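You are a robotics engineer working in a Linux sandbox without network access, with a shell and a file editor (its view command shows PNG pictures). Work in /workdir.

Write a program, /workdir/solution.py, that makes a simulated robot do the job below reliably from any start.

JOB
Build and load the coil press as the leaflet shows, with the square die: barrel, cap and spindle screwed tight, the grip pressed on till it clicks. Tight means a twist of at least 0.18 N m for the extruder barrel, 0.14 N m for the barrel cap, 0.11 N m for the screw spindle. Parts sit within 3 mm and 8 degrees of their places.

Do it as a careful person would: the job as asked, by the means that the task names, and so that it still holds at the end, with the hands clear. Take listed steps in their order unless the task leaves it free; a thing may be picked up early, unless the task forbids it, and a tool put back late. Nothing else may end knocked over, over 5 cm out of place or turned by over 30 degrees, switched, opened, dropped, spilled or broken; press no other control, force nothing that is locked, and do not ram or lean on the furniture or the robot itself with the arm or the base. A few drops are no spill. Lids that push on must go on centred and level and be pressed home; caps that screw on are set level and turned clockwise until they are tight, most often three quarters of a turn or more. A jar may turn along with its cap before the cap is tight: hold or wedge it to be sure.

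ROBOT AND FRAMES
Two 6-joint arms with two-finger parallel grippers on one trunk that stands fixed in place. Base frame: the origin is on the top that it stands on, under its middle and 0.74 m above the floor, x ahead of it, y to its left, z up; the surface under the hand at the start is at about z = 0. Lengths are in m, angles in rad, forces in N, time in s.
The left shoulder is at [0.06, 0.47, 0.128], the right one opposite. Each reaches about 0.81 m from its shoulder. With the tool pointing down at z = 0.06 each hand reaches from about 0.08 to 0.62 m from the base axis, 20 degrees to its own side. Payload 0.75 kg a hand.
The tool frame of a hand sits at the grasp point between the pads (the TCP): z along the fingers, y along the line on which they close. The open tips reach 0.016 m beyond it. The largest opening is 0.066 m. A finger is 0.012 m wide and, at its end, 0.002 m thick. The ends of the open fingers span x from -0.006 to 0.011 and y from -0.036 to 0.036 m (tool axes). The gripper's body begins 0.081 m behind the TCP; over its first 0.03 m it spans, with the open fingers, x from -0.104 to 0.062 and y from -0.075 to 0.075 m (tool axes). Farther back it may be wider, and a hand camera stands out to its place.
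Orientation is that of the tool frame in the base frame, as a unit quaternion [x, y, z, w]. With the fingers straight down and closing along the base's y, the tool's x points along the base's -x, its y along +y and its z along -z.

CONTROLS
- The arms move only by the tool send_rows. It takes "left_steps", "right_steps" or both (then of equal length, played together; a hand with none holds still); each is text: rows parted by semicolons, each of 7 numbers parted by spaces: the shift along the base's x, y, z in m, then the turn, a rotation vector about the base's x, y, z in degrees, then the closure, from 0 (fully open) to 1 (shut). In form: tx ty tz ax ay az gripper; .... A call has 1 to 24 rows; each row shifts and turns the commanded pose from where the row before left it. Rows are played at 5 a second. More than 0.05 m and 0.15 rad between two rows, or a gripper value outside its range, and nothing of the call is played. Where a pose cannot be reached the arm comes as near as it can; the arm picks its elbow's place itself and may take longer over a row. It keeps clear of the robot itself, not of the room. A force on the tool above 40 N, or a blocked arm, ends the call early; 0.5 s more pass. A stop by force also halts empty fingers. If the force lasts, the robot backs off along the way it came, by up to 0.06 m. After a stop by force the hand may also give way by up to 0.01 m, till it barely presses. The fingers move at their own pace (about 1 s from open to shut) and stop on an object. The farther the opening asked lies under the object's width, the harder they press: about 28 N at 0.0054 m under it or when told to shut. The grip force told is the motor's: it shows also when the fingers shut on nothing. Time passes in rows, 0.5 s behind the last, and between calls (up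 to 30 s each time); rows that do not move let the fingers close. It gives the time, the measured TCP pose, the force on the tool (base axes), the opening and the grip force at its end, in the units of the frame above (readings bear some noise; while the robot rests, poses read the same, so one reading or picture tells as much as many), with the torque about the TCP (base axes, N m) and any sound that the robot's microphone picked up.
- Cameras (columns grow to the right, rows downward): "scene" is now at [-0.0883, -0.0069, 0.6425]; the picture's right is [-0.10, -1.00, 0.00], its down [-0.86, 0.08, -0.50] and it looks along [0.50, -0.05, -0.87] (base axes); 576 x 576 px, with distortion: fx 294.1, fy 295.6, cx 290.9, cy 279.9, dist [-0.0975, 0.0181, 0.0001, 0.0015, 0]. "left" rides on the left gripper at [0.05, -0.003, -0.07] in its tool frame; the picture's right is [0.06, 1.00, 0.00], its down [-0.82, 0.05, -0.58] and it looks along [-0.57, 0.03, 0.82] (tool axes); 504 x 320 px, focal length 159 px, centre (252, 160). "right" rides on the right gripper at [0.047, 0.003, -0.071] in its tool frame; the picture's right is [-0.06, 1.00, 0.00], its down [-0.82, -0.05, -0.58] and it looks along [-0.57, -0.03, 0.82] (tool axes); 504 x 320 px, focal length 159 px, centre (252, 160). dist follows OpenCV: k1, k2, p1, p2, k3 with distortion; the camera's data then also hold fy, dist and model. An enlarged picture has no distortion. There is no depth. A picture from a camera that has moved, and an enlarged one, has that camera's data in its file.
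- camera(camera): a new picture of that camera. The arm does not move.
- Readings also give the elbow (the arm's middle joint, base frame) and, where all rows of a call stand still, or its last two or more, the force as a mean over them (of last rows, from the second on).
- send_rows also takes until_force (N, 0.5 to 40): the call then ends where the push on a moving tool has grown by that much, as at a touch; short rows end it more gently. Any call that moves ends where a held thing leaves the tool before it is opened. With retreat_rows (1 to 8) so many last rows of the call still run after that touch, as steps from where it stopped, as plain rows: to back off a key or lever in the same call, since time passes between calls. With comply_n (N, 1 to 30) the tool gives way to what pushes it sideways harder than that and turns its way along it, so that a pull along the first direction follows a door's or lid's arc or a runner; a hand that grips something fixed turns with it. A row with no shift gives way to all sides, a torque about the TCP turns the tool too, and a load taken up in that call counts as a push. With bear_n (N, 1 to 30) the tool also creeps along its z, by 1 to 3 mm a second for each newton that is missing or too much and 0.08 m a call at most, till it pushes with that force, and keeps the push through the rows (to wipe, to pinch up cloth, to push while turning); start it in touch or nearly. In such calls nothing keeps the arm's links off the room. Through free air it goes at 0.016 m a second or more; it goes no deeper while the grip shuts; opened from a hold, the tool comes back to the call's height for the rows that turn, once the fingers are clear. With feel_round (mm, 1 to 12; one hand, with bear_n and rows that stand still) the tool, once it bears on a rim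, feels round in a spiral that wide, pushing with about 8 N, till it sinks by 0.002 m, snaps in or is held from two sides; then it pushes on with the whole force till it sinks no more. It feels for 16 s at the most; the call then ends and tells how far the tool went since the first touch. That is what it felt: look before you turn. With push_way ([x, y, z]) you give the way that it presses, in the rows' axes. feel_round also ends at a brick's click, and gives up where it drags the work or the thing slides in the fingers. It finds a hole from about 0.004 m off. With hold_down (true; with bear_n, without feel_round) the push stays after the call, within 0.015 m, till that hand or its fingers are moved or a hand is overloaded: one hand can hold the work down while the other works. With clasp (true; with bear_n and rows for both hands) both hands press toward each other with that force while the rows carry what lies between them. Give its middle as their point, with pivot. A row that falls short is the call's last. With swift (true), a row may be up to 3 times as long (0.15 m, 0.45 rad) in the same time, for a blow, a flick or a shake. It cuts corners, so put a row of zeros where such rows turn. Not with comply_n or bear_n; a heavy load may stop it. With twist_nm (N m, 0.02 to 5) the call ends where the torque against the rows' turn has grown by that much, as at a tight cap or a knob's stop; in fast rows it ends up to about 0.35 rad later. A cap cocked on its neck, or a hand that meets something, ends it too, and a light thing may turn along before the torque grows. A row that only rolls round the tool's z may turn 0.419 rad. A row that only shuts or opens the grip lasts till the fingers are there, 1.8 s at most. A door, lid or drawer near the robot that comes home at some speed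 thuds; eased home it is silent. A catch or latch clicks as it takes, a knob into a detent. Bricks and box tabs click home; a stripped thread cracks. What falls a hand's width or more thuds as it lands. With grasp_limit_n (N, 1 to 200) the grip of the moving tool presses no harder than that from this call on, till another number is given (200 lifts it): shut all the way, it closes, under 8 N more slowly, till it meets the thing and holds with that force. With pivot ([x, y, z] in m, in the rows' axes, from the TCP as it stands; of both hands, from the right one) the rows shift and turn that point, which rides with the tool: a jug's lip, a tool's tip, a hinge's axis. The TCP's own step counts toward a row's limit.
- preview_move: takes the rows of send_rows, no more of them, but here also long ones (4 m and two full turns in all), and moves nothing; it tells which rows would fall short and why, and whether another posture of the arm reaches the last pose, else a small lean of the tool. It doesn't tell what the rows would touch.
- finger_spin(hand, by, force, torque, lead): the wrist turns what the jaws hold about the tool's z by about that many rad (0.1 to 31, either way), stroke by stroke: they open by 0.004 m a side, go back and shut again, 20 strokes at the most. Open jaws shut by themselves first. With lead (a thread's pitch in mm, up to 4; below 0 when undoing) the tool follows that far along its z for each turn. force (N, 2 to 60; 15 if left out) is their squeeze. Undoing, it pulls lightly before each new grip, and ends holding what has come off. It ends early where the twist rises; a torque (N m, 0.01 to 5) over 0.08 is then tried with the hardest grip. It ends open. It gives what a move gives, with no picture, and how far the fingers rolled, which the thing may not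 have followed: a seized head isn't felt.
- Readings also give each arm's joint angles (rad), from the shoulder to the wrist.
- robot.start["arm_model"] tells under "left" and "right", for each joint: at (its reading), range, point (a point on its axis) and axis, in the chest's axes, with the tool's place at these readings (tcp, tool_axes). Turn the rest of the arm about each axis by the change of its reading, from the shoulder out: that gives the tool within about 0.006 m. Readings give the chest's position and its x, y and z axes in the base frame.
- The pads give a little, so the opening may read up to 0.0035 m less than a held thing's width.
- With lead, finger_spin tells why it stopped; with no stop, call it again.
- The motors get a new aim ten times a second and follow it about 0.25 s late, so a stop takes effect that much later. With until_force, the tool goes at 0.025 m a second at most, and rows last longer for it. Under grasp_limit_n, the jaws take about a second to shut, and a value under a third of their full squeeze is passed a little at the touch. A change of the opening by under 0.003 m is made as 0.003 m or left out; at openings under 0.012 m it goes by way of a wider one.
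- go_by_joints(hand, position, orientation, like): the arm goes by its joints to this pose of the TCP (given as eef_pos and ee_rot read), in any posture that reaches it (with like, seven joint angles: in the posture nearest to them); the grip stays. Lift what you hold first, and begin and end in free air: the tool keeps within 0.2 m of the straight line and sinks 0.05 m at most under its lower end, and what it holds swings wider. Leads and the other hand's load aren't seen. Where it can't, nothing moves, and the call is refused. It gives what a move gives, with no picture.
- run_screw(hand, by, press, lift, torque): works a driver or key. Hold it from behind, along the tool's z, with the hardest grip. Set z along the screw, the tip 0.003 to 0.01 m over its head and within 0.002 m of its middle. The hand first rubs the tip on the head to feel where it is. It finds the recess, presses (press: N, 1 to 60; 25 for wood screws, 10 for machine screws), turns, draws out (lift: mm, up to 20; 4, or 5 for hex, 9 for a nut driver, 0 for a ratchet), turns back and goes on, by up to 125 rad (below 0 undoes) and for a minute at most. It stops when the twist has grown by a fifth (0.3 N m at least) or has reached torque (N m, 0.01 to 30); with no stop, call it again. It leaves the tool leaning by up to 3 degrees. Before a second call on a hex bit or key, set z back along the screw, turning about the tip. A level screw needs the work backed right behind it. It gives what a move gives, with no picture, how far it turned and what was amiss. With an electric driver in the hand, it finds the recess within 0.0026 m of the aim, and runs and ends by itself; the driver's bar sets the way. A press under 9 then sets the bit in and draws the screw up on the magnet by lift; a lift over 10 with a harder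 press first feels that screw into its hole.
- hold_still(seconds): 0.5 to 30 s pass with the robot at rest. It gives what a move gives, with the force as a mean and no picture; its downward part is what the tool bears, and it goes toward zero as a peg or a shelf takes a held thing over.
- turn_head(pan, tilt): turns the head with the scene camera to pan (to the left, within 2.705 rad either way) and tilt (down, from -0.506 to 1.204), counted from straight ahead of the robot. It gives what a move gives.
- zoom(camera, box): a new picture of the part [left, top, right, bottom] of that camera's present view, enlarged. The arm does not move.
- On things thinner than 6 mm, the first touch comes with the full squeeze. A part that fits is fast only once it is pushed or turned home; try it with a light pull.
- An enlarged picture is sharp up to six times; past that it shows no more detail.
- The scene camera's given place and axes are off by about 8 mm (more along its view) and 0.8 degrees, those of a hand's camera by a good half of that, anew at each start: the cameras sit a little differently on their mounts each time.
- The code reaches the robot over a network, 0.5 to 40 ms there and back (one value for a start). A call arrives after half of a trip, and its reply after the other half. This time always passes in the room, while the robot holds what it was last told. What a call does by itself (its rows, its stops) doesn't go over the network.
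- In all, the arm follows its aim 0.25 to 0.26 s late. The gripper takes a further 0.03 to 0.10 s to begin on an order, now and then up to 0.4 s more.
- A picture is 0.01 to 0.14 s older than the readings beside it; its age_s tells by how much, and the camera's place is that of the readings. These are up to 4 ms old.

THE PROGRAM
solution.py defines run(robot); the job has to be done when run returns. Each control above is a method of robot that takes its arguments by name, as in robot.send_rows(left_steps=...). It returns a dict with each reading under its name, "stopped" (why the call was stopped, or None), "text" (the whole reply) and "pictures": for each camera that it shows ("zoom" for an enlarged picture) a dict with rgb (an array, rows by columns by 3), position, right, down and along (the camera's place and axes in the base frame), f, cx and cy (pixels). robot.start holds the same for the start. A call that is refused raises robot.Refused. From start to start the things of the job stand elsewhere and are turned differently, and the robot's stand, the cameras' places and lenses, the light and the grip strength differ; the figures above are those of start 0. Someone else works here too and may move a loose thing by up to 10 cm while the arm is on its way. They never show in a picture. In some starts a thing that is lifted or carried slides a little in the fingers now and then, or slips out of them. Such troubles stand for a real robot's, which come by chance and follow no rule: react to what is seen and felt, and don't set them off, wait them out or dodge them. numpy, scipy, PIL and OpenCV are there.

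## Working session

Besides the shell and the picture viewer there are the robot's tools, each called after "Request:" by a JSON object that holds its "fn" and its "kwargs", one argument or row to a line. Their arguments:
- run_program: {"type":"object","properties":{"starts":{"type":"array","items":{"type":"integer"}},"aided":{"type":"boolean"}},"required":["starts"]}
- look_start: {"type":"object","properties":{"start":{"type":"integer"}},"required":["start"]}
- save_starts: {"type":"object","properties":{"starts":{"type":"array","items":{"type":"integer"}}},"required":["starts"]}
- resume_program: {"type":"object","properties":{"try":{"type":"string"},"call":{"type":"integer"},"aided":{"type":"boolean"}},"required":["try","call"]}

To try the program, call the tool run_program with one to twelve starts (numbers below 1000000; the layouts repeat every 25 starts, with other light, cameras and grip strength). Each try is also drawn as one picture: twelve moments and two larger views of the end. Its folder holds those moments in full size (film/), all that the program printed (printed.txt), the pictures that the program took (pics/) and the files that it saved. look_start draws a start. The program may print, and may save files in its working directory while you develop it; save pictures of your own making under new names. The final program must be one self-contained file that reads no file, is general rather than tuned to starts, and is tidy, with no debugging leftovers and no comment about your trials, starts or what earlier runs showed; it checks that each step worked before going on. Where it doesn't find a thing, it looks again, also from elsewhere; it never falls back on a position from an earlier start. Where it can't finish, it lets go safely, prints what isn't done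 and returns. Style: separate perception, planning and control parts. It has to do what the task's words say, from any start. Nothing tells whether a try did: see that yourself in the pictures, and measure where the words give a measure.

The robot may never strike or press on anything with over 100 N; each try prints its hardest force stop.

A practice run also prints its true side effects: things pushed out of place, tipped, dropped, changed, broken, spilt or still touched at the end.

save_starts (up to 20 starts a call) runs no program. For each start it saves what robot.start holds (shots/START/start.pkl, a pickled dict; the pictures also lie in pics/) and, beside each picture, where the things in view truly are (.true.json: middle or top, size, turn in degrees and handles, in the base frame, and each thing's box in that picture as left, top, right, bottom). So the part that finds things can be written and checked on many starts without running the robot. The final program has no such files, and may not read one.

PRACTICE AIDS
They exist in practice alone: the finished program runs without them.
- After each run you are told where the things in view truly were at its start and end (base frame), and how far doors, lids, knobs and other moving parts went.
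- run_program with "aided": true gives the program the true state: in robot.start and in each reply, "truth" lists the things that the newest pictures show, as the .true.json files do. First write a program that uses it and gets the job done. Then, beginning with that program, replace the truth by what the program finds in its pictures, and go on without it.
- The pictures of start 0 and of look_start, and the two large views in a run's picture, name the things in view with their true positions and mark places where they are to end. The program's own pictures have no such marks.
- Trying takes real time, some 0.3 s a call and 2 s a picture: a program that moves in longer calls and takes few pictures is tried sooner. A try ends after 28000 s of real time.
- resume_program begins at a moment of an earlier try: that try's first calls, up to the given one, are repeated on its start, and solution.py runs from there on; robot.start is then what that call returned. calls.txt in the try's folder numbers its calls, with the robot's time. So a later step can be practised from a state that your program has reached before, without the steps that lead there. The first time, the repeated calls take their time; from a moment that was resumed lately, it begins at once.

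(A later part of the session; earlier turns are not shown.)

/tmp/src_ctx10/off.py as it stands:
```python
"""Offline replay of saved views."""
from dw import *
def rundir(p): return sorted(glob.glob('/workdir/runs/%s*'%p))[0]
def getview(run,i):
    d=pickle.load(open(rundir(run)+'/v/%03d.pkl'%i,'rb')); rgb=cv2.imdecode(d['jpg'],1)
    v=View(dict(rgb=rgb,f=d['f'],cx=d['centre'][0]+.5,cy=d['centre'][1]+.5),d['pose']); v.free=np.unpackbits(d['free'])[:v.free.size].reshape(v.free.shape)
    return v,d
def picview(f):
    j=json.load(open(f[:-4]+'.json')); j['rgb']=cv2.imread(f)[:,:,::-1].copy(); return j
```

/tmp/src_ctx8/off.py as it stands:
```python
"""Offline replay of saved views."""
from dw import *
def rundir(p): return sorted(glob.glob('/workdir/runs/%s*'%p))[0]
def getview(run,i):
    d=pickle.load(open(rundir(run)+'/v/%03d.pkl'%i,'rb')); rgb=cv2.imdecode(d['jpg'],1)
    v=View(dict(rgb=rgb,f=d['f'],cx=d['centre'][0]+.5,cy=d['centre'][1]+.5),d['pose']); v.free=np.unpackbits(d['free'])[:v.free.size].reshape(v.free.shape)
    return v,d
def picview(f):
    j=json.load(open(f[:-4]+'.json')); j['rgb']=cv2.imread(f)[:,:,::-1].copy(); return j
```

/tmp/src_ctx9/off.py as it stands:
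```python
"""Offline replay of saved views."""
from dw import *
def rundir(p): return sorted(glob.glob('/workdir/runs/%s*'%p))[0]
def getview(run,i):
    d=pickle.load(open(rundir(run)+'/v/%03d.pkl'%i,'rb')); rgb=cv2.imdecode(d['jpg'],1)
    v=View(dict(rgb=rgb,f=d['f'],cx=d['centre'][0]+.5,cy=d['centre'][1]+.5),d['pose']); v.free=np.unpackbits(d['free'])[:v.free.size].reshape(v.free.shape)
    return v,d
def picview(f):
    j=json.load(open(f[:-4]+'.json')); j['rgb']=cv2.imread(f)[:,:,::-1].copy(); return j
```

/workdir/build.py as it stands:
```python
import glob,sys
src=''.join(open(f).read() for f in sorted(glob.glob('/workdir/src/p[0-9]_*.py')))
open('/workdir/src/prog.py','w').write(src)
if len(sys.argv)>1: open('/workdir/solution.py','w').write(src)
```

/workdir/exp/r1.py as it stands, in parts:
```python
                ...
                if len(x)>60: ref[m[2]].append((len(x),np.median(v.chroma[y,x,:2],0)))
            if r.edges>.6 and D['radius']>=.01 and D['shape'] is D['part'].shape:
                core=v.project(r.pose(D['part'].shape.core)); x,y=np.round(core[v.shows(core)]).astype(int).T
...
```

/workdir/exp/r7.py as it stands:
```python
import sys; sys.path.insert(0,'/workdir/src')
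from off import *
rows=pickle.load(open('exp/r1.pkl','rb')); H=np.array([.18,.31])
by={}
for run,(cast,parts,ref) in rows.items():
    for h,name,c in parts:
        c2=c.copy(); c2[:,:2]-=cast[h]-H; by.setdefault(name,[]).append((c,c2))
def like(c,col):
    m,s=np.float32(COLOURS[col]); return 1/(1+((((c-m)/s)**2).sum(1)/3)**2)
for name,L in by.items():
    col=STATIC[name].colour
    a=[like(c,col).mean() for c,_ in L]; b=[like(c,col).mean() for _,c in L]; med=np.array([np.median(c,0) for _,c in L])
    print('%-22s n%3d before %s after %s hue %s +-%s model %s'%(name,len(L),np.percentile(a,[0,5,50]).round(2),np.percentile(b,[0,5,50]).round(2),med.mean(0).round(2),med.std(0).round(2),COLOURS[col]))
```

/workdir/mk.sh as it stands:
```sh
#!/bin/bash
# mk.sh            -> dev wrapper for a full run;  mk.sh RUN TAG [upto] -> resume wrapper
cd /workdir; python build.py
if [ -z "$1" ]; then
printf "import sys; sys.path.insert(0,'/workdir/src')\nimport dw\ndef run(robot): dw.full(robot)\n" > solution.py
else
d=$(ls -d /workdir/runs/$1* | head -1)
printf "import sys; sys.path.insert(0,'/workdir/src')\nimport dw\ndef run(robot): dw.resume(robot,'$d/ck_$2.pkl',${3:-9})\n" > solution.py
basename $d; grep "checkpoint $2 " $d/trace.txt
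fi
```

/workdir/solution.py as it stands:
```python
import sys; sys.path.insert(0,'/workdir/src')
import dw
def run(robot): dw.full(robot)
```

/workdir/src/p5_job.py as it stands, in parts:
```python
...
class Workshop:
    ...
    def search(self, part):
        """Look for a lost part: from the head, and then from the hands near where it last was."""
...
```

```bash
cd /workdir && ./mk.sh && sed -i "s/D\['shape'\] is D\['part'\].shape/D['shape'].screen is None/" exp/r1.py && OMP_NUM_THREADS=1 python exp/r1.py > /dev/null; python exp/r7.py
```

```text
stand                  n533 before [0.34 0.54 0.73] after [0.34 0.55 0.73] hue [ 0.35  1.01 -0.22] +-[0.05 0.14 0.15] model ((0.39, 1.1, 0.0), (0.14, 0.33, 3.0))
sealing ring           n134 before [0.42 0.57 0.98] after [0.45 0.59 0.99] hue [ 0.98  0.36 -0.59] +-[0.07 0.05 0.19] model ((1.05, 0.3, 0.0), (0.22, 0.17, 3.0))
square die             n124 before [0.71 0.93 0.99] after [0.75 0.95 0.98] hue [ 0.39  1.06 -0.29] +-[0.04 0.12 0.22] model ((0.39, 1.1, 0.0), (0.14, 0.33, 3.0))
extruder barrel        n121 before [0.86 0.91 0.97] after [0.88 0.93 0.98] hue [ 0.16  0.23 -0.04] +-[0.03 0.04 0.13] model ((0.18, 0.27, 0.0), (0.2, 0.22, 3.0))
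terracotta clay plug   n 82 before [0.43 0.88 0.98] after [0.45 0.91 0.99] hue [ 0.74  0.55 -0.56] +-[0.02 0.04 0.17] model ((0.78, 0.55, 0.0), (0.12, 0.14, 3.0))
white clay plug        n 99 before [0.13 0.7  0.97] after [0.35 0.8  0.99] hue [0.13 0.24 0.35] +-[0.01 0.02 0.15] model ((0.12, 0.23, 0.45), (0.06, 0.08, 0.45))
extruder piston        n110 before [0.65 0.74 0.99] after [0.64 0.7  0.99] hue [-0.32 -0.42 -0.43] +-[0.12 0.1  0.16] model ((-0.3, -0.45, 0.0), (0.25, 0.28, 3.0))
barrel cap             n120 before [0.23 0.41 0.99] after [0.23 0.44 0.99] hue [ 0.35  0.98 -0.14] +-[0.08 0.2  0.4 ] model ((0.39, 1.1, 0.0), (0.14, 0.33, 3.0))
wooden block           n 22 before [0.56 0.58 0.76] after [0.73 0.74 0.82] hue [0.43 0.63 0.04] +-[0.02 0.02 0.06] model ((0.52, 0.68, 0.0), (0.09, 0.14, 3.0))
screw spindle          n193 before [0.85 0.98 0.99] after [0.85 0.99 1.  ] hue [ 0.14  0.23 -0.09] +-[0.01 0.02 0.1 ] model ((0.18, 0.27, 0.0), (0.2, 0.22, 3.0))
black hand grip        n255 before [0.07 0.25 0.94] after [0.07 0.25 0.94] hue [ 0.16  0.25 -0.94] +-[0.03 0.05 0.39] model ((0.17, 0.2, -1.4), (0.2, 0.25, 0.45))
round die              n  7 before [1. 1. 1.] after [1. 1. 1.] hue [ 0.16  0.24 -0.27] +-[0.01 0.02 0.16] model ((0.18, 0.27, 0.0), (0.2, 0.22, 3.0))
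strap die              n  3 before [0.97 0.97 0.97] after [0.96 0.96 0.97] hue [ 0.2   0.29 -1.4 ] +-[0.01 0.01 0.  ] model ((0.17, 0.2, -1.4), (0.2, 0.25, 0.45))
```

Request:
{"fn": "save_starts", "kwargs": {
  "starts": [300,301,302,303,304,305,306,307,308,309,310,311,312,313,314,315,316,317,318,319]
}}

```text
shots/300: start.pkl, pics/000_scene.true.json, pics/000_right.true.json, pics/000_left.true.json
shots/301: start.pkl, pics/000_scene.true.json, pics/000_right.true.json, pics/000_left.true.json
shots/302: start.pkl, pics/000_scene.true.json, pics/000_right.true.json, pics/000_left.true.json
shots/303: start.pkl, pics/000_scene.true.json, pics/000_right.true.json, pics/000_left.true.json
shots/304: start.pkl, pics/000_scene.true.json, pics/000_right.true.json, pics/000_left.true.json
shots/305: start.pkl, pics/000_scene.true.json, pics/000_right.true.json, pics/000_left.true.json
shots/306: start.pkl, pics/000_scene.true.json, pics/000_right.true.json, pics/000_left.true.json
shots/307: start.pkl, pics/000_scene.true.json, pics/000_right.true.json, pics/000_left.true.json
shots/308: start.pkl, pics/000_scene.true.json, pics/000_right.true.json, pics/000_left.true.json
shots/309: start.pkl, pics/000_scene.true.json, pics/000_right.true.json, pics/000_left.true.json
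shots/310: start.pkl, pics/000_scene.true.json, pics/000_right.true.json, pics/000_left.true.json
shots/311: start.pkl, pics/000_scene.true.json, pics/000_right.true.json, pics/000_left.true.json
shots/312: start.pkl, pics/000_scene.true.json, pics/000_right.true.json, pics/000_left.true.json
shots/313: start.pkl, pics/000_scene.true.json, pics/000_right.true.json, pics/000_left.true.json
shots/314: start.pkl, pics/000_scene.true.json, pics/000_right.true.json, pics/000_left.true.json
shots/315: start.pkl, pics/000_scene.true.json, pics/000_right.true.json, pics/000_left.true.json
shots/316: start.pkl, pics/000_scene.true.json, pics/000_right.true.json, pics/000_left.true.json
shots/317: start.pkl, pics/000_scene.true.json, pics/000_right.true.json, pics/000_left.true.json
shots/318: start.pkl, pics/000_scene.true.json, pics/000_right.true.json, pics/000_left.true.json
shots/319: start.pkl, pics/000_scene.true.json, pics/000_right.true.json, pics/000_left.true.json
```

Request:
{"fn": "save_starts", "kwargs": {
  "starts": [320,321,322,323,324,325,326,327,328,329,330,331,332,333,334,335,336,337,338,339]
}}

```text
shots/320: start.pkl, pics/000_scene.true.json, pics/000_right.true.json, pics/000_left.true.json
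shots/321: start.pkl, pics/000_scene.true.json, pics/000_right.true.json, pics/000_left.true.json
shots/322: start.pkl, pics/000_scene.true.json, pics/000_right.true.json, pics/000_left.true.json
shots/323: start.pkl, pics/000_scene.true.json, pics/000_right.true.json, pics/000_left.true.json
shots/324: start.pkl, pics/000_scene.true.json, pics/000_right.true.json, pics/000_left.true.json
shots/325: start.pkl, pics/000_scene.true.json, pics/000_right.true.json, pics/000_left.true.json
shots/326: start.pkl, pics/000_scene.true.json, pics/000_right.true.json, pics/000_left.true.json
shots/327: start.pkl, pics/000_scene.true.json, pics/000_right.true.json, pics/000_left.true.json
shots/328: start.pkl, pics/000_scene.true.json, pics/000_right.true.json, pics/000_left.true.json
shots/329: start.pkl, pics/000_scene.true.json, pics/000_right.true.json, pics/000_left.true.json
shots/330: start.pkl, pics/000_scene.true.json, pics/000_right.true.json, pics/000_left.true.json
shots/331: start.pkl, pics/000_scene.true.json, pics/000_right.true.json, pics/000_left.true.json
shots/332: start.pkl, pics/000_scene.true.json, pics/000_right.true.json, pics/000_left.true.json
shots/333: start.pkl, pics/000_scene.true.json, pics/000_right.true.json, pics/000_left.true.json
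shots/334: start.pkl, pics/000_scene.true.json, pics/000_right.true.json, pics/000_left.true.json
shots/335: start.pkl, pics/000_scene.true.json, pics/000_right.true.json, pics/000_left.true.json
shots/336: start.pkl, pics/000_scene.true.json, pics/000_right.true.json, pics/000_left.true.json
shots/337: start.pkl, pics/000_scene.true.json, pics/000_right.true.json, pics/000_left.true.json
shots/338: start.pkl, pics/000_scene.true.json, pics/000_right.true.json, pics/000_left.true.json
shots/339: start.pkl, pics/000_scene.true.json, pics/000_right.true.json, pics/000_left.true.json
```

Request:
{"fn": "save_starts", "kwargs": {
  "starts": [340,341,342,343,344,345,346,347,348,349,350,351,352,353,354,355,356,357,358,359]
}}

```text
shots/340: start.pkl, pics/000_scene.true.json, pics/000_right.true.json, pics/000_left.true.json
shots/341: start.pkl, pics/000_scene.true.json, pics/000_right.true.json, pics/000_left.true.json
shots/342: start.pkl, pics/000_scene.true.json, pics/000_right.true.json, pics/000_left.true.json
shots/343: start.pkl, pics/000_scene.true.json, pics/000_right.true.json, pics/000_left.true.json
shots/344: start.pkl, pics/000_scene.true.json, pics/000_right.true.json, pics/000_left.true.json
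shots/345: start.pkl, pics/000_scene.true.json, pics/000_right.true.json, pics/000_left.true.json
shots/346: start.pkl, pics/000_scene.true.json, pics/000_right.true.json, pics/000_left.true.json
shots/347: start.pkl, pics/000_scene.true.json, pics/000_right.true.json, pics/000_left.true.json
shots/348: start.pkl, pics/000_scene.true.json, pics/000_right.true.json, pics/000_left.true.json
shots/349: start.pkl, pics/000_scene.true.json, pics/000_right.true.json, pics/000_left.true.json
shots/350: start.pkl, pics/000_scene.true.json, pics/000_right.true.json, pics/000_left.true.json
shots/351: start.pkl, pics/000_scene.true.json, pics/000_right.true.json, pics/000_left.true.json
shots/352: start.pkl, pics/000_scene.true.json, pics/000_right.true.json, pics/000_left.true.json
shots/353: start.pkl, pics/000_scene.true.json, pics/000_right.true.json, pics/000_left.true.json
shots/354: start.pkl, pics/000_scene.true.json, pics/000_right.true.json, pics/000_left.true.json
shots/355: start.pkl, pics/000_scene.true.json, pics/000_right.true.json, pics/000_left.true.json
shots/356: start.pkl, pics/000_scene.true.json, pics/000_right.true.json, pics/000_left.true.json
shots/357: start.pkl, pics/000_scene.true.json, pics/000_right.true.json, pics/000_left.true.json
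shots/358: start.pkl, pics/000_scene.true.json, pics/000_right.true.json, pics/000_left.true.json
shots/359: start.pkl, pics/000_scene.true.json, pics/000_right.true.json, pics/000_left.true.json
```

Request:
{"fn": "save_starts", "kwargs": {
  "starts": [360,361,362,363,364,365,366,367,368,369,370,371,372,373,374,375,376,377,378,379]
}}

```text
shots/360: start.pkl, pics/000_scene.true.json, pics/000_right.true.json, pics/000_left.true.json
shots/361: start.pkl, pics/000_scene.true.json, pics/000_right.true.json, pics/000_left.true.json
shots/362: start.pkl, pics/000_scene.true.json, pics/000_right.true.json, pics/000_left.true.json
shots/363: start.pkl, pics/000_scene.true.json, pics/000_right.true.json, pics/000_left.true.json
shots/364: start.pkl, pics/000_scene.true.json, pics/000_right.true.json, pics/000_left.true.json
shots/365: start.pkl, pics/000_scene.true.json, pics/000_right.true.json, pics/000_left.true.json
shots/366: start.pkl, pics/000_scene.true.json, pics/000_right.true.json, pics/000_left.true.json
shots/367: start.pkl, pics/000_scene.true.json, pics/000_right.true.json, pics/000_left.true.json
shots/368: start.pkl, pics/000_scene.true.json, pics/000_right.true.json, pics/000_left.true.json
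shots/369: start.pkl, pics/000_scene.true.json, pics/000_right.true.json, pics/000_left.true.json
shots/370: start.pkl, pics/000_scene.true.json, pics/000_right.true.json, pics/000_left.true.json
shots/371: start.pkl, pics/000_scene.true.json, pics/000_right.true.json, pics/000_left.true.json
shots/372: start.pkl, pics/000_scene.true.json, pics/000_right.true.json, pics/000_left.true.json
shots/373: start.pkl, pics/000_scene.true.json, pics/000_right.true.json, pics/000_left.true.json
shots/374: start.pkl, pics/000_scene.true.json, pics/000_right.true.json, pics/000_left.true.json
shots/375: start.pkl, pics/000_scene.true.json, pics/000_right.true.json, pics/000_left.true.json
shots/376: start.pkl, pics/000_scene.true.json, pics/000_right.true.json, pics/000_left.true.json
shots/377: start.pkl, pics/000_scene.true.json, pics/000_right.true.json, pics/000_left.true.json
shots/378: start.pkl, pics/000_scene.true.json, pics/000_right.true.json, pics/000_left.true.json
shots/379: start.pkl, pics/000_scene.true.json, pics/000_right.true.json, pics/000_left.true.json
```

```bash
cd /workdir && cat > exp/r8.py <<'EOF'
import cv2,glob,numpy as np,re
def stats(f):
    im=cv2.imread(f)[:,:,::-1].astype(np.float32); L=np.log(cv2.GaussianBlur(im,(0,0),1.2)+4)
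    g=im[...,1]; hp=g-cv2.GaussianBlur(g,(0,0),1.); bp=cv2.GaussianBlur(g,(0,0),1.5)-cv2.GaussianBlur(g,(0,0),3)
    top=np.abs(bp)>np.percentile(np.abs(bp),97)
    return [np.median(L[...,0]-L[...,1]),np.median(L[...,1]-L[...,2]),np.median(g),(im.max(2)>250).mean()*100,np.median(np.abs(hp))/np.median(g)*100,np.std(hp[top])/np.std(bp[top])]
names='RG GB bright sat% noise sharp'.split()
for title,dirs in (('run',glob.glob('runs/05[345]*')),('new',glob.glob('shots/3??'))):
  for cams in (['scene'],['left','right']):
    K=[(re.search(r'(\d+)$',d)[1]+c[0],stats(d+'/pics/000_%s.png'%c)) for d in dirs for c in cams]; A=np.array([s for _,s in K])
    print(title,cams)
    for j,n in enumerate(names):
        o=np.argsort(A[:,j]); f=lambda i:'%s:%.2f'%(K[i][0],A[i,j]); k=1 if title=='run' else 3
        print('   ',n,*map(f,o[:k]),'| %.2f |'%np.median(A[:,j]),*map(f,o[-k:]))
EOF
python exp/r8.py
```

```text
run ['scene']
    RG 177s:0.12 | 0.20 | 229s:0.27
    GB 177s:0.24 | 0.32 | 235s:0.37
    bright 230s:69.00 | 88.00 | 233s:108.00
    sat% 179s:0.00 | 0.03 | 227s:2.75
    noise 233s:0.89 | 1.44 | 240s:2.24
    sharp 188s:0.55 | 0.70 | 242s:0.87
run ['left', 'right']
    RG 167l:0.13 | 0.18 | 244l:0.34
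    GB 239r:0.21 | 0.30 | 244l:0.45
    bright 180l:56.00 | 75.50 | 233l:103.00
    sat% 167r:0.00 | 0.00 | 238r:0.61
    noise 233l:0.70 | 1.47 | 230l:2.52
    sharp 181l:0.47 | 0.66 | 223l:1.28
new ['scene']
    RG 302s:0.11 324s:0.13 308s:0.13 | 0.19 | 379s:0.26 373s:0.27 301s:0.28
    GB 324s:0.18 363s:0.22 316s:0.24 | 0.31 | 310s:0.37 344s:0.38 343s:0.38
    bright 358s:67.00 333s:70.00 338s:71.00 | 88.00 | 367s:108.00 313s:114.00 309s:119.00
    sat% 341s:0.00 372s:0.00 346s:0.00 | 0.01 | 332s:2.45 309s:3.23 339s:5.45
    noise 313s:0.71 356s:0.83 347s:0.83 | 1.42 | 368s:2.06 360s:2.07 358s:2.53
    sharp 363s:0.53 358s:0.55 314s:0.57 | 0.70 | 367s:0.83 378s:0.84 372s:0.85
new ['left', 'right']
    RG 309r:0.09 346r:0.09 309l:0.11 | 0.18 | 347r:0.29 342l:0.29 330l:0.30
    GB 324r:0.22 324l:0.23 377l:0.23 | 0.31 | 317l:0.37 347r:0.38 342l:0.38
    bright 337r:40.00 362r:56.00 327l:57.00 | 77.50 | 349r:104.00 363l:115.00 365l:124.00
    sat% 308l:0.00 308r:0.00 358l:0.00 | 0.03 | 317l:1.06 363l:1.18 365l:5.87
    noise 365l:0.68 363r:0.69 374r:0.75 | 1.35 | 374l:2.45 342l:2.66 335r:2.85
    sharp 326l:0.43 356r:0.44 344r:0.44 | 0.67 | 328l:0.99 339l:1.06 319l:1.23
```

```bash
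cd /workdir
./mk.sh
```

```text
(no output)
```

Request:
{"fn": "run_program", "kwargs": {
  "starts": [244,337,365,309,339,358,324,335,326,342,301,356],
  "aided": true
}}

```text
start 244: the program ran to its end; ended at 1819 s after 894 calls; force stops 0; side effects: none; picture: runs/060_start244/film.png
truly, at the start (base frame, m): extruder stand middle [0.519, -0.052, 0.046], turned -28.0 degrees; sealing ring middle [0.49, -0.345, 0.023], turned 90.0 degrees; square die middle [0.58, -0.295, 0.023], turned 90.0 degrees; terracotta clay plug middle [0.356, -0.119, 0.016], turned -87.0 degrees; white clay plug middle [0.638, 0.161, 0.024], turned 137.0 degrees; extruder piston middle [0.355, -0.045, 0.016], turned -88.0 degrees; extruder barrel middle [0.403, -0.254, 0.037], turned 98.0 degrees; barrel cap middle [0.418, 0.129, 0.023], turned -62.0 degrees; screw spindle middle [0.661, 0.323, 0.012], turned 7.0 degrees; black hand grip middle [0.517, 0.236, 0.022], turned -170.0 degrees; coil press leaflet middle [0.205, -0.061, 0.133], turned 99.0 degrees; folded teal t-shirt middle [0.545, 0.668, 0.031], turned 91.0 degrees; folded teal t-shirt middle [0.537, 0.663, 0.01], turned 89.0 degrees; coil press ware board middle [0.51, -0.075, 0.02], turned 90.0 degrees; teal t-shirt middle [0.382, 0.415, 0.035], its own corners (two of the hem, then the upper outer ends) [[0.462, 0.409, 0.002], [0.383, 0.389, 0.001], [0.364, 0.513, 0.001], [0.442, 0.342, 0.003]], the middle of its top edge [0.289, 0.467, 0.002], 18% lying open; strap die middle [0.58, -0.225, 0.023], turned 90.0 degrees
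truly, at the end (base frame, m): extruder stand middle [0.518, -0.053, 0.046], turned -28.0 degrees; sealing ring middle [0.519, -0.053, 0.064], turned 73.0 degrees; extruder barrel middle [0.518, -0.053, 0.114], turned 113.0 degrees; barrel cap middle [0.518, -0.053, 0.161], turned 132.0 degrees; screw spindle middle [0.518, -0.053, 0.193], turned 160.0 degrees; black hand grip middle [0.518, -0.053, 0.227], turned -105.0 degrees; blue towel middle [0.323, -0.541, 0.019], its own corners [[0.266, -0.623, 0.001], [0.216, -0.476, 0.002], [0.312, -0.466, 0.029], [0.437, -0.581, 0.001]], 25% lying open; teal t-shirt middle [0.382, 0.415, 0.035], its own corners (two of the hem, then the upper outer ends) [[0.462, 0.409, 0.002], [0.383, 0.389, 0.001], [0.364, 0.513, 0.001], [0.442, 0.342, 0.003]], the middle of its top edge [0.289, 0.467, 0.002], 18% lying open; folded teal t-shirt middle [0.545, 0.668, 0.031], turned 91.0 degrees; folded teal t-shirt middle [0.537, 0.663, 0.01], turned 89.0 degrees; round die middle [0.58, -0.365, 0.023], turned 90.0 degrees
#100 The sealing ring is in place.
#123 The square die stayed on the rim.
#132 Trouble: the square die sat awry in the fingers.
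#155 The square die stayed on the rim.
#164 Trouble: the square die sat awry in the fingers.
#185 The square die stayed on the rim.
#194 Trouble: the square die sat awry in the fingers.
#222 The square die is in place.
#354 The extruder barrel is down and turns no more under a twist of 0.23 N m.
#356 The extruder barrel is in place.
#387 The terracotta clay plug is in place.
#427 The white clay plug is in place.
#479 The extruder piston is in place.
#619 The barrel cap is down and turns no more under a twist of 0.18 N m.
#621 The barrel cap is in place.
#673 The screw spindle stayed on the rim.
#701 The screw spindle is not in its seat.
#711 Trouble: the screw spindle is not where it was seen.
#826 The screw spindle is down and turns no more under a twist of 0.14 N m.
#828 The screw spindle is in place.
#856 The black hand grip stayed on the rim.
#869 The black hand grip stayed on the rim.
#892 The black hand grip is in place.
#892 The coil press is built and loaded.

start 337: the program ran to its end; ended at 1546 s after 734 calls; force stops 0; side effects: none; picture: runs/060_start337/film.png
truly, at the start (base frame, m): extruder stand middle [0.553, -0.066, 0.046], turned -95.0 degrees; sealing ring middle [0.49, -0.345, 0.023], turned 90.0 degrees; square die middle [0.58, -0.295, 0.023], turned 90.0 degrees; terracotta clay plug middle [0.428, -0.029, 0.024], turned -89.0 degrees; white clay plug middle [0.381, -0.001, 0.024], turned -92.0 degrees; extruder piston middle [0.554, 0.083, 0.022], turned 142.0 degrees; extruder barrel middle [0.5, -0.445, 0.031], turned -87.0 degrees; barrel cap middle [0.475, 0.068, 0.023], turned -42.0 degrees; screw spindle middle [0.36, 0.3, 0.012], turned 92.0 degrees; black hand grip middle [0.539, 0.176, 0.022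], turned -65.0 degrees; coil press leaflet middle [0.24, -0.025, 0.133], turned 91.0 degrees; coil press ware board middle [0.51, -0.075, 0.02], turned 90.0 degrees; strap die middle [0.58, -0.225, 0.023], turned 90.0 degrees; round die middle [0.58, -0.365, 0.023], turned 90.0 degrees; blue towel middle [0.323, -0.541, 0.019], its own corners [[0.266, -0.623, 0.001], [0.216, -0.476, 0.002], [0.312, -0.466, 0.029], [0.437, -0.581, 0.001]], 25% lying open
truly, at the end (base frame, m): extruder stand middle [0.55, -0.066, 0.046], turned -95.0 degrees; sealing ring middle [0.549, -0.066, 0.064], turned -125.0 degrees; terracotta clay plug middle [0.551, -0.067, 0.098], turned -155.0 degrees; white clay plug middle [0.551, -0.066, 0.122], turned -177.0 degrees; extruder piston middle [0.551, -0.067, 0.144], turned 28.0 degrees; extruder barrel middle [0.55, -0.066, 0.114], turned 74.0 degrees; barrel cap middle [0.55, -0.066, 0.161], turned 94.0 degrees; screw spindle middle [0.55, -0.066, 0.193], turned 55.0 degrees; black hand grip middle [0.55, -0.066, 0.227], turned -138.0 degrees; blue towel middle [0.323, -0.541, 0.019], its own corners [[0.266, -0.623, 0.001], [0.216, -0.476, 0.002], [0.312, -0.466, 0.029], [0.437, -0.581, 0.001]], 25% lying open; teal t-shirt middle [0.382, 0.415, 0.035], its own corners (two of the hem, then the upper outer ends) [[0.462, 0.409, 0.002], [0.383, 0.389, 0.001], [0.364, 0.513, 0.001], [0.442, 0.342, 0.003]], the middle of its top edge [0.289, 0.467, 0.002], 18% lying open; folded teal t-shirt middle [0.545, 0.668, 0.031], turned 91.0 degrees; folded teal t-shirt middle [0.537, 0.663, 0.01], turned 89.0 degrees; round die middle [0.58, -0.365, 0.023], turned 90.0 degrees
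#106 The sealing ring is in place.
#134 The square die is in place.
#253 The extruder barrel is down and turns no more under a twist of 0.23 N m.
#255 The extruder barrel is in place.
#285 The terracotta clay plug is in place.
#319 The white clay plug is in place.
#372 The extruder piston is in place.
#497 The barrel cap is down and turns no more under a twist of 0.18 N m.
#499 The barrel cap is in place.
#674 The screw spindle is down and turns no more under a twist of 0.14 N m.
#676 The screw spindle is in place.
#732 The black hand grip is in place.
#732 The coil press is built and loaded.

start 365: the program ran to its end; ended at 1612 s after 786 calls; force stops 0; side effects: none; picture: runs/060_start365/film.png
truly, at the start (base frame, m): extruder stand middle [0.601, 0.149, 0.045], turned -8.0 degrees; sealing ring middle [0.485, -0.344, 0.023], turned 89.0 degrees; square die middle [0.576, -0.295, 0.023], turned 89.0 degrees; terracotta clay plug middle [0.352, 0.06, 0.016], turned 85.0 degrees; white clay plug middle [0.639, 0.034, 0.024], turned 112.0 degrees; extruder piston middle [0.438, 0.0, 0.022], turned 28.0 degrees; extruder barrel middle [0.403, -0.245, 0.037], turned -139.0 degrees; barrel cap middle [0.439, 0.123, 0.023], turned 2.0 degrees; screw spindle middle [0.407, 0.18, 0.024], turned -118.0 degrees; black hand grip middle [0.572, 0.278, 0.018], turned 115.0 degrees; coil press leaflet middle [0.223, -0.082, 0.133], turned 88.0 degrees; coil press ware board middle [0.509, -0.074, 0.02], turned 89.0 degrees; teal t-shirt middle [0.382, 0.415, 0.035], its own corners (two of the hem, then the upper outer ends) [[0.462, 0.409, 0.002], [0.383, 0.389, 0.001], [0.364, 0.513, 0.001], [0.442, 0.341, 0.003]], the middle of its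 top edge [0.289, 0.467, 0.002], 18% lying open; strap die middle [0.577, -0.225, 0.023], turned 89.0 degrees; round die middle [0.575, -0.365, 0.023], turned 89.0 degrees; blue towel middle [0.322, -0.541, 0.019], its own corners [[0.266, -0.623, 0.001], [0.216, -0.476, 0.002], [0.312, -0.466, 0.029], [0.437, -0.581, 0.001]], 25% lying open
truly, at the end (base frame, m): extruder stand middle [0.605, 0.146, 0.045], turned -10.0 degrees; sealing ring middle [0.606, 0.146, 0.063], turned 49.0 degrees; terracotta clay plug middle [0.606, 0.145, 0.097], turned 119.0 degrees; white clay plug middle [0.608, 0.145, 0.121], turned 93.0 degrees; extruder barrel middle [0.607, 0.146, 0.113], turned -16.0 degrees; barrel cap middle [0.608, 0.146, 0.16], turned -56.0 degrees; screw spindle middle [0.609, 0.146, 0.192], turned 135.0 degrees; black hand grip middle [0.61, 0.146, 0.226], turned 35.0 degrees; blue towel middle [0.322, -0.541, 0.019], its own corners [[0.266, -0.623, 0.001], [0.216, -0.476, 0.002], [0.312, -0.466, 0.029], [0.437, -0.581, 0.001]], 25% lying open; teal t-shirt middle [0.382, 0.415, 0.035], its own corners (two of the hem, then the upper outer ends) [[0.462, 0.409, 0.002], [0.383, 0.389, 0.001], [0.364, 0.513, 0.001], [0.442, 0.341, 0.003]], the middle of its top edge [0.289, 0.467, 0.002], 18% lying open; folded teal t-shirt middle [0.546, 0.668, 0.031], turned 91.0 degrees; folded teal t-shirt middle [0.537, 0.663, 0.01], turned 89.0 degrees; round die middle [0.575, -0.365, 0.023], turned 89.0 degrees
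#119 The sealing ring stayed on the rim.
#121 Trouble: the sealing ring slipped out of the fingers.
#126 The sealing ring is not in its seat.
#165 The sealing ring is in place.
#221 The square die is in place.
#375 The extruder barrel is down and turns no more under a twist of 0.23 N m.
#377 The extruder barrel is in place.
#409 The terracotta clay plug is in place.
#444 The white clay plug is in place.
#474 The extruder piston is in place.
#589 The barrel cap is down and turns no more under a twist of 0.18 N m.
#591 The barrel cap is in place.
#751 The screw spindle is down and turns no more under a twist of 0.14 N m.
#753 The screw spindle is in place.
#784 The black hand grip is in place.
#784 The coil press is built and loaded.

start 309: the program ran to its end; ended at 2670 s after 654 calls; force stops 0; side effects: none; picture: runs/060_start309/film.png
truly, at the start (base frame, m): extruder stand middle [0.53, -0.075, 0.046], turned 90.0 degrees; sealing ring middle [0.49, -0.345, 0.023], turned 90.0 degrees; square die middle [0.58, -0.295, 0.023], turned 90.0 degrees; terracotta clay plug middle [0.366, 0.079, 0.018], turned -86.0 degrees; white clay plug middle [0.353, -0.031, 0.016], turned -88.0 degrees; extruder piston middle [0.529, 0.118, 0.022], turned 167.0 degrees; extruder barrel middle [0.406, -0.397, 0.036], turned -83.0 degrees; barrel cap middle [0.669, 0.166, 0.011], turned 14.0 degrees; screw spindle middle [0.481, 0.269, 0.017], turned 105.0 degrees; black hand grip middle [0.591, 0.23, 0.022], turned 100.0 degrees; coil press leaflet middle [0.223, -0.061, 0.133], turned 89.0 degrees; strap die middle [0.58, -0.225, 0.023], turned 90.0 degrees; coil press ware board middle [0.51, -0.075, 0.02], turned 90.0 degrees; round die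 middle [0.58, -0.365, 0.023], turned 90.0 degrees; blue towel middle [0.323, -0.541, 0.019], its own corners [[0.266, -0.623, 0.001], [0.216, -0.476, 0.002], [0.312, -0.466, 0.029], [0.437, -0.581, 0.001]], 25% lying open; teal t-shirt middle [0.382, 0.415, 0.035], its own corners (two of the hem, then the upper outer ends) [[0.462, 0.409, 0.002], [0.383, 0.389, 0.001], [0.364, 0.513, 0.001], [0.442, 0.342, 0.003]], the middle of its top edge [0.289, 0.467, 0.002], 18% lying open
truly, at the end (base frame, m): extruder stand middle [0.534, -0.074, 0.046], turned 91.0 degrees; sealing ring middle [0.535, -0.075, 0.064], turned 89.0 degrees; terracotta clay plug middle [0.535, -0.074, 0.098], turned -34.0 degrees; white clay plug middle [0.353, -0.031, 0.016], turned -88.0 degrees; extruder piston middle [0.531, 0.119, 0.022], turned 167.0 degrees; extruder barrel middle [0.534, -0.074, 0.114], turned 32.0 degrees; barrel cap middle [0.669, 0.166, 0.011], turned 14.0 degrees; screw spindle middle [0.485, 0.271, 0.017], turned 48.0 degrees; black hand grip middle [0.593, 0.231, 0.022], turned 100.0 degrees; blue towel middle [0.323, -0.541, 0.019], its own corners [[0.266, -0.623, 0.001], [0.216, -0.476, 0.002], [0.312, -0.466, 0.029], [0.437, -0.581, 0.001]], 25% lying open; teal t-shirt middle [0.382, 0.415, 0.035], its own corners (two of the hem, then the upper outer ends) [[0.462, 0.409, 0.002], [0.383, 0.389, 0.001], [0.364, 0.513, 0.001], [0.442, 0.342, 0.003]], the middle of its top edge [0.289, 0.467, 0.002], 18% lying open; folded teal t-shirt middle [0.545, 0.668, 0.031], turned 91.0 degrees; folded teal t-shirt middle [0.537, 0.663, 0.01], turned 89.0 degrees; round die middle [0.581, -0.364, 0.023], turned 90.0 degrees
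#98 The sealing ring is in place.
#131 The square die is in place.
#244 The extruder barrel is down and turns no more under a twist of 0.23 N m.
#246 The extruder barrel is in place.
#257 Trouble: the terracotta clay plug does not lie as it was seen.
#275 Trouble: the terracotta clay plug does not lie as it was seen.
#290 Trouble: the terracotta clay plug does not lie as it was seen.
#308 Trouble: the terracotta clay plug does not lie as it was seen.
#326 Trouble: the terracotta clay plug does not lie as it was seen.
#343 Trouble: the terracotta clay plug does not lie as it was seen.
#361 Trouble: the terracotta clay plug does not lie as it was seen.
#379 Trouble: the terracotta clay plug does not lie as it was seen.
#444 The terracotta clay plug is in place.
#456 Trouble: no hand can take the white clay plug as it lies.
#470 Trouble: no hand can take the white clay plug as it lies.
#484 Trouble: no hand can take the white clay plug as it lies.
#498 Trouble: no hand can take the white clay plug as it lies.
#512 Trouble: no hand can take the white clay plug as it lies.
#526 Trouble: no hand can take the white clay plug as it lies.
#540 Trouble: no hand can take the white clay plug as it lies.
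#554 Trouble: no hand can take the white clay plug as it lies.
#568 Trouble: no hand can take the white clay plug as it lies.
#582 Trouble: no hand can take the white clay plug as it lies.
#596 Trouble: no hand can take the white clay plug as it lies.
#610 Trouble: no hand can take the white clay plug as it lies.
#624 Trouble: no hand can take the white clay plug as it lies.
#638 Trouble: no hand can take the white clay plug as it lies.
#652 Trouble: no hand can take the white clay plug as it lies.
#652 Stopped: the white clay plug could not be built in. Not built in: white clay plug, extruder piston, barrel cap, screw spindle, black hand grip.

start 339: the program ran to its end; ended at 1248 s after 306 calls; force stops 0; side effects: none; picture: runs/060_start339/film.png
truly, at the start (base frame, m): extruder stand middle [0.548, -0.069, 0.046], turned 91.0 degrees; sealing ring middle [0.511, -0.34, 0.023], turned 91.0 degrees; square die middle [0.6, -0.289, 0.023], turned 91.0 degrees; terracotta clay plug middle [0.432, -0.081, 0.024], turned 103.0 degrees; white clay plug middle [0.608, 0.137, 0.024], turned 83.0 degrees; extruder piston middle [0.385, 0.133, 0.016], turned 15.0 degrees; extruder barrel middle [0.41, -0.244, 0.032], turned 65.0 degrees; barrel cap middle [0.682, 0.097, 0.011], turned -104.0 degrees; screw spindle middle [0.449, 0.255, 0.024], turned -93.0 degrees; black hand grip middle [0.542, 0.208, 0.022], turned 130.0 degrees; coil press leaflet middle [0.217, -0.03, 0.133], turned 96.0 degrees; folded teal t-shirt middle [0.546, 0.668, 0.031], turned 91.0 degrees; folded teal t-shirt middle [0.537, 0.663, 0.01], turned 89.0 degrees; teal t-shirt middle [0.382, 0.415, 0.035], its own corners (two of the hem, then the upper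 outer ends) [[0.462, 0.409, 0.002], [0.383, 0.389, 0.001], [0.364, 0.513, 0.001], [0.442, 0.341, 0.003]], the middle of its top edge [0.289, 0.467, 0.002], 18% lying open; coil press ware board middle [0.528, -0.069, 0.02], turned 91.0 degrees; strap die middle [0.6, -0.219, 0.023], turned 91.0 degrees
truly, at the end (base frame, m): extruder stand middle [0.548, -0.069, 0.046], turned 91.0 degrees; sealing ring middle [0.549, -0.069, 0.065], turned -142.0 degrees; square die middle [0.548, -0.068, 0.082], turned 90.0 degrees; terracotta clay plug middle [0.432, -0.081, 0.024], turned 103.0 degrees; white clay plug middle [0.608, 0.137, 0.024], turned 83.0 degrees; extruder piston middle [0.385, 0.133, 0.016], turned 15.0 degrees; extruder barrel middle [0.323, -0.255, 0.025], turned -62.0 degrees; barrel cap middle [0.682, 0.097, 0.011], turned -104.0 degrees; screw spindle middle [0.449, 0.255, 0.024], turned -93.0 degrees; black hand grip middle [0.542, 0.208, 0.022], turned 130.0 degrees; blue towel middle [0.322, -0.541, 0.019], its own corners [[0.266, -0.623, 0.001], [0.216, -0.476, 0.002], [0.312, -0.466, 0.029], [0.437, -0.581, 0.001]], 25% lying open; teal t-shirt middle [0.382, 0.415, 0.035], its own corners (two of the hem, then the upper outer ends) [[0.462, 0.409, 0.002], [0.383, 0.389, 0.001], [0.364, 0.513, 0.001], [0.442, 0.341, 0.003]], the middle of its top edge [0.289, 0.467, 0.002], 18% lying open; folded teal t-shirt middle [0.546, 0.668, 0.031], turned 91.0 degrees; folded teal t-shirt middle [0.537, 0.663, 0.01], turned 89.0 degrees
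#96 The sealing ring is in place.
#124 The square die is in place.
#130 Trouble: the extruder barrel does not lie as it was seen.
#148 Trouble: no hand can take the extruder barrel as it lies.
#160 Trouble: no hand can take the extruder barrel as it lies.
#172 Trouble: no hand can take the extruder barrel as it lies.
#184 Trouble: no hand can take the extruder barrel as it lies.
#196 Trouble: no hand can take the extruder barrel as it lies.
#208 Trouble: no hand can take the extruder barrel as it lies.
#220 Trouble: no hand can take the extruder barrel as it lies.
#232 Trouble: no hand can take the extruder barrel as it lies.
#244 Trouble: no hand can take the extruder barrel as it lies.
#256 Trouble: no hand can take the extruder barrel as it lies.
#268 Trouble: no hand can take the extruder barrel as it lies.
#280 Trouble: no hand can take the extruder barrel as it lies.
#292 Trouble: no hand can take the extruder barrel as it lies.
#304 Trouble: no hand can take the extruder barrel as it lies.
#304 Stopped: the extruder barrel could not be built in. Not built in: extruder barrel, terracotta clay plug, white clay plug, extruder piston, barrel cap, screw spindle, black hand grip.

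start 358: the program ran to its end; ended at 371 s after 122 calls; force stops 0; side effects: none; picture: runs/060_start358/film.png
truly, at the start (base frame, m): extruder stand middle [0.17, -0.025, 0.046], turned -90.0 degrees; sealing ring middle [0.21, 0.245, 0.023], turned -90.0 degrees; square die middle [0.12, 0.195, 0.023], turned -90.0 degrees; terracotta clay plug middle [0.236, -0.213, 0.024], turned 29.0 degrees; white clay plug middle [0.13, -0.137, 0.024], turned 170.0 degrees; extruder piston middle [0.034, -0.185, 0.01], turned 180.0 degrees; extruder barrel middle [0.022, 0.281, 0.029], turned 123.0 degrees; barrel cap middle [0.33, -0.169, 0.02], turned 162.0 degrees; screw spindle middle [0.297, -0.283, 0.024], turned -8.0 degrees; black hand grip middle [0.194, -0.317, 0.022], turned -40.0 degrees; coil press leaflet middle [0.493, 0.004, 0.133], turned -88.0 degrees; coil press ware board middle [0.19, -0.025, 0.02], turned -90.0 degrees; strap die middle [0.12, 0.125, 0.023], turned -90.0 degrees; round die middle [0.12, 0.265, 0.023], turned -90.0 degrees; blue towel middle [0.377, 0.441, 0.019], its own corners [[0.434, 0.523, 0.001], [0.484, 0.376, 0.002], [0.388, 0.366, 0.029], [0.263, 0.481, 0.001]], 25% lying open; teal t-shirt middle [0.318, -0.515, 0.035], its own corners (two of the hem, then the upper outer ends) [[0.238, -0.509, 0.002], [0.317, -0.489, 0.001], [0.336, -0.613, 0.001], [0.258, -0.442, 0.003]], the middle of its top edge [0.411, -0.567, 0.002], 18% lying open
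truly, at the end (base frame, m): extruder stand middle [0.17, -0.025, 0.046], turned -90.0 degrees; sealing ring middle [0.21, 0.245, 0.023], turned -90.0 degrees; square die middle [0.12, 0.195, 0.023], turned -90.0 degrees; terracotta clay plug middle [0.236, -0.213, 0.024], turned 29.0 degrees; white clay plug middle [0.13, -0.137, 0.024], turned 170.0 degrees; extruder piston middle [0.034, -0.185, 0.01], turned 180.0 degrees; extruder barrel middle [0.022, 0.281, 0.029], turned 123.0 degrees; barrel cap middle [0.33, -0.169, 0.02], turned 162.0 degrees; screw spindle middle [0.297, -0.283, 0.024], turned -8.0 degrees; black hand grip middle [0.194, -0.317, 0.022], turned -40.0 degrees; teal t-shirt middle [0.318, -0.515, 0.035], its own corners (two of the hem, then the upper outer ends) [[0.238, -0.509, 0.002], [0.317, -0.489, 0.001], [0.336, -0.613, 0.001], [0.258, -0.442, 0.003]], the middle of its top edge [0.411, -0.567, 0.002], 18% lying open; blue towel middle [0.377, 0.441, 0.019], its own corners [[0.434, 0.523, 0.001], [0.484, 0.376, 0.002], [0.388, 0.366, 0.029], [0.263, 0.481, 0.001]], 25% lying open; folded teal t-shirt middle [0.155, -0.768, 0.031], turned -89.0 degrees; folded teal t-shirt middle [0.163, -0.763, 0.01], turned -91.0 degrees; round die middle [0.12, 0.265, 0.023], turned -90.0 degrees
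#41 Trouble: the right hand's views do not agree with each other.
#80 Trouble: the right hand's views do not agree with each other.
#120 Trouble: the right hand's views do not agree with each other.
#120 Stopped: the work place could not be made out. Not built in: sealing ring, square die, extruder barrel, terracotta clay plug, white clay plug, extruder piston, barrel cap, screw spindle, black hand grip.

start 324: the program ran to its end; ended at 1576 s after 735 calls; force stops 0; side effects: none; picture: runs/060_start324/film.png
truly, at the start (base frame, m): extruder stand middle [0.53, -0.075, 0.046], turned 90.0 degrees; sealing ring middle [0.49, -0.345, 0.023], turned 90.0 degrees; square die middle [0.58, -0.295, 0.023], turned 90.0 degrees; terracotta clay plug middle [0.394, -0.023, 0.024], turned 3.0 degrees; white clay plug middle [0.665, 0.101, 0.016], turned 88.0 degrees; extruder piston middle [0.653, 0.158, 0.016], turned -167.0 degrees; extruder barrel middle [0.373, -0.282, 0.032], turned -168.0 degrees; barrel cap middle [0.411, 0.054, 0.023], turned 67.0 degrees; screw spindle middle [0.408, 0.182, 0.024], turned 19.0 degrees; black hand grip middle [0.563, 0.222, 0.022], turned -84.0 degrees; coil press leaflet middle [0.214, 0.012, 0.133], turned 85.0 degrees; folded teal t-shirt middle [0.546, 0.668, 0.031], turned 91.0 degrees; folded teal t-shirt middle [0.537, 0.663, 0.01], turned 89.0 degrees; coil press ware board middle [0.51, -0.075, 0.02], turned 90.0 degrees; teal t-shirt middle [0.382, 0.415, 0.035], its own corners (two of the hem, then the upper outer ends) [[0.462, 0.409, 0.002], [0.383, 0.389, 0.001], [0.364, 0.513, 0.001], [0.442, 0.341, 0.003]], the middle of its top edge [0.289, 0.467, 0.002], 18% lying open; strap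 die middle [0.58, -0.225, 0.023], turned 90.0 degrees
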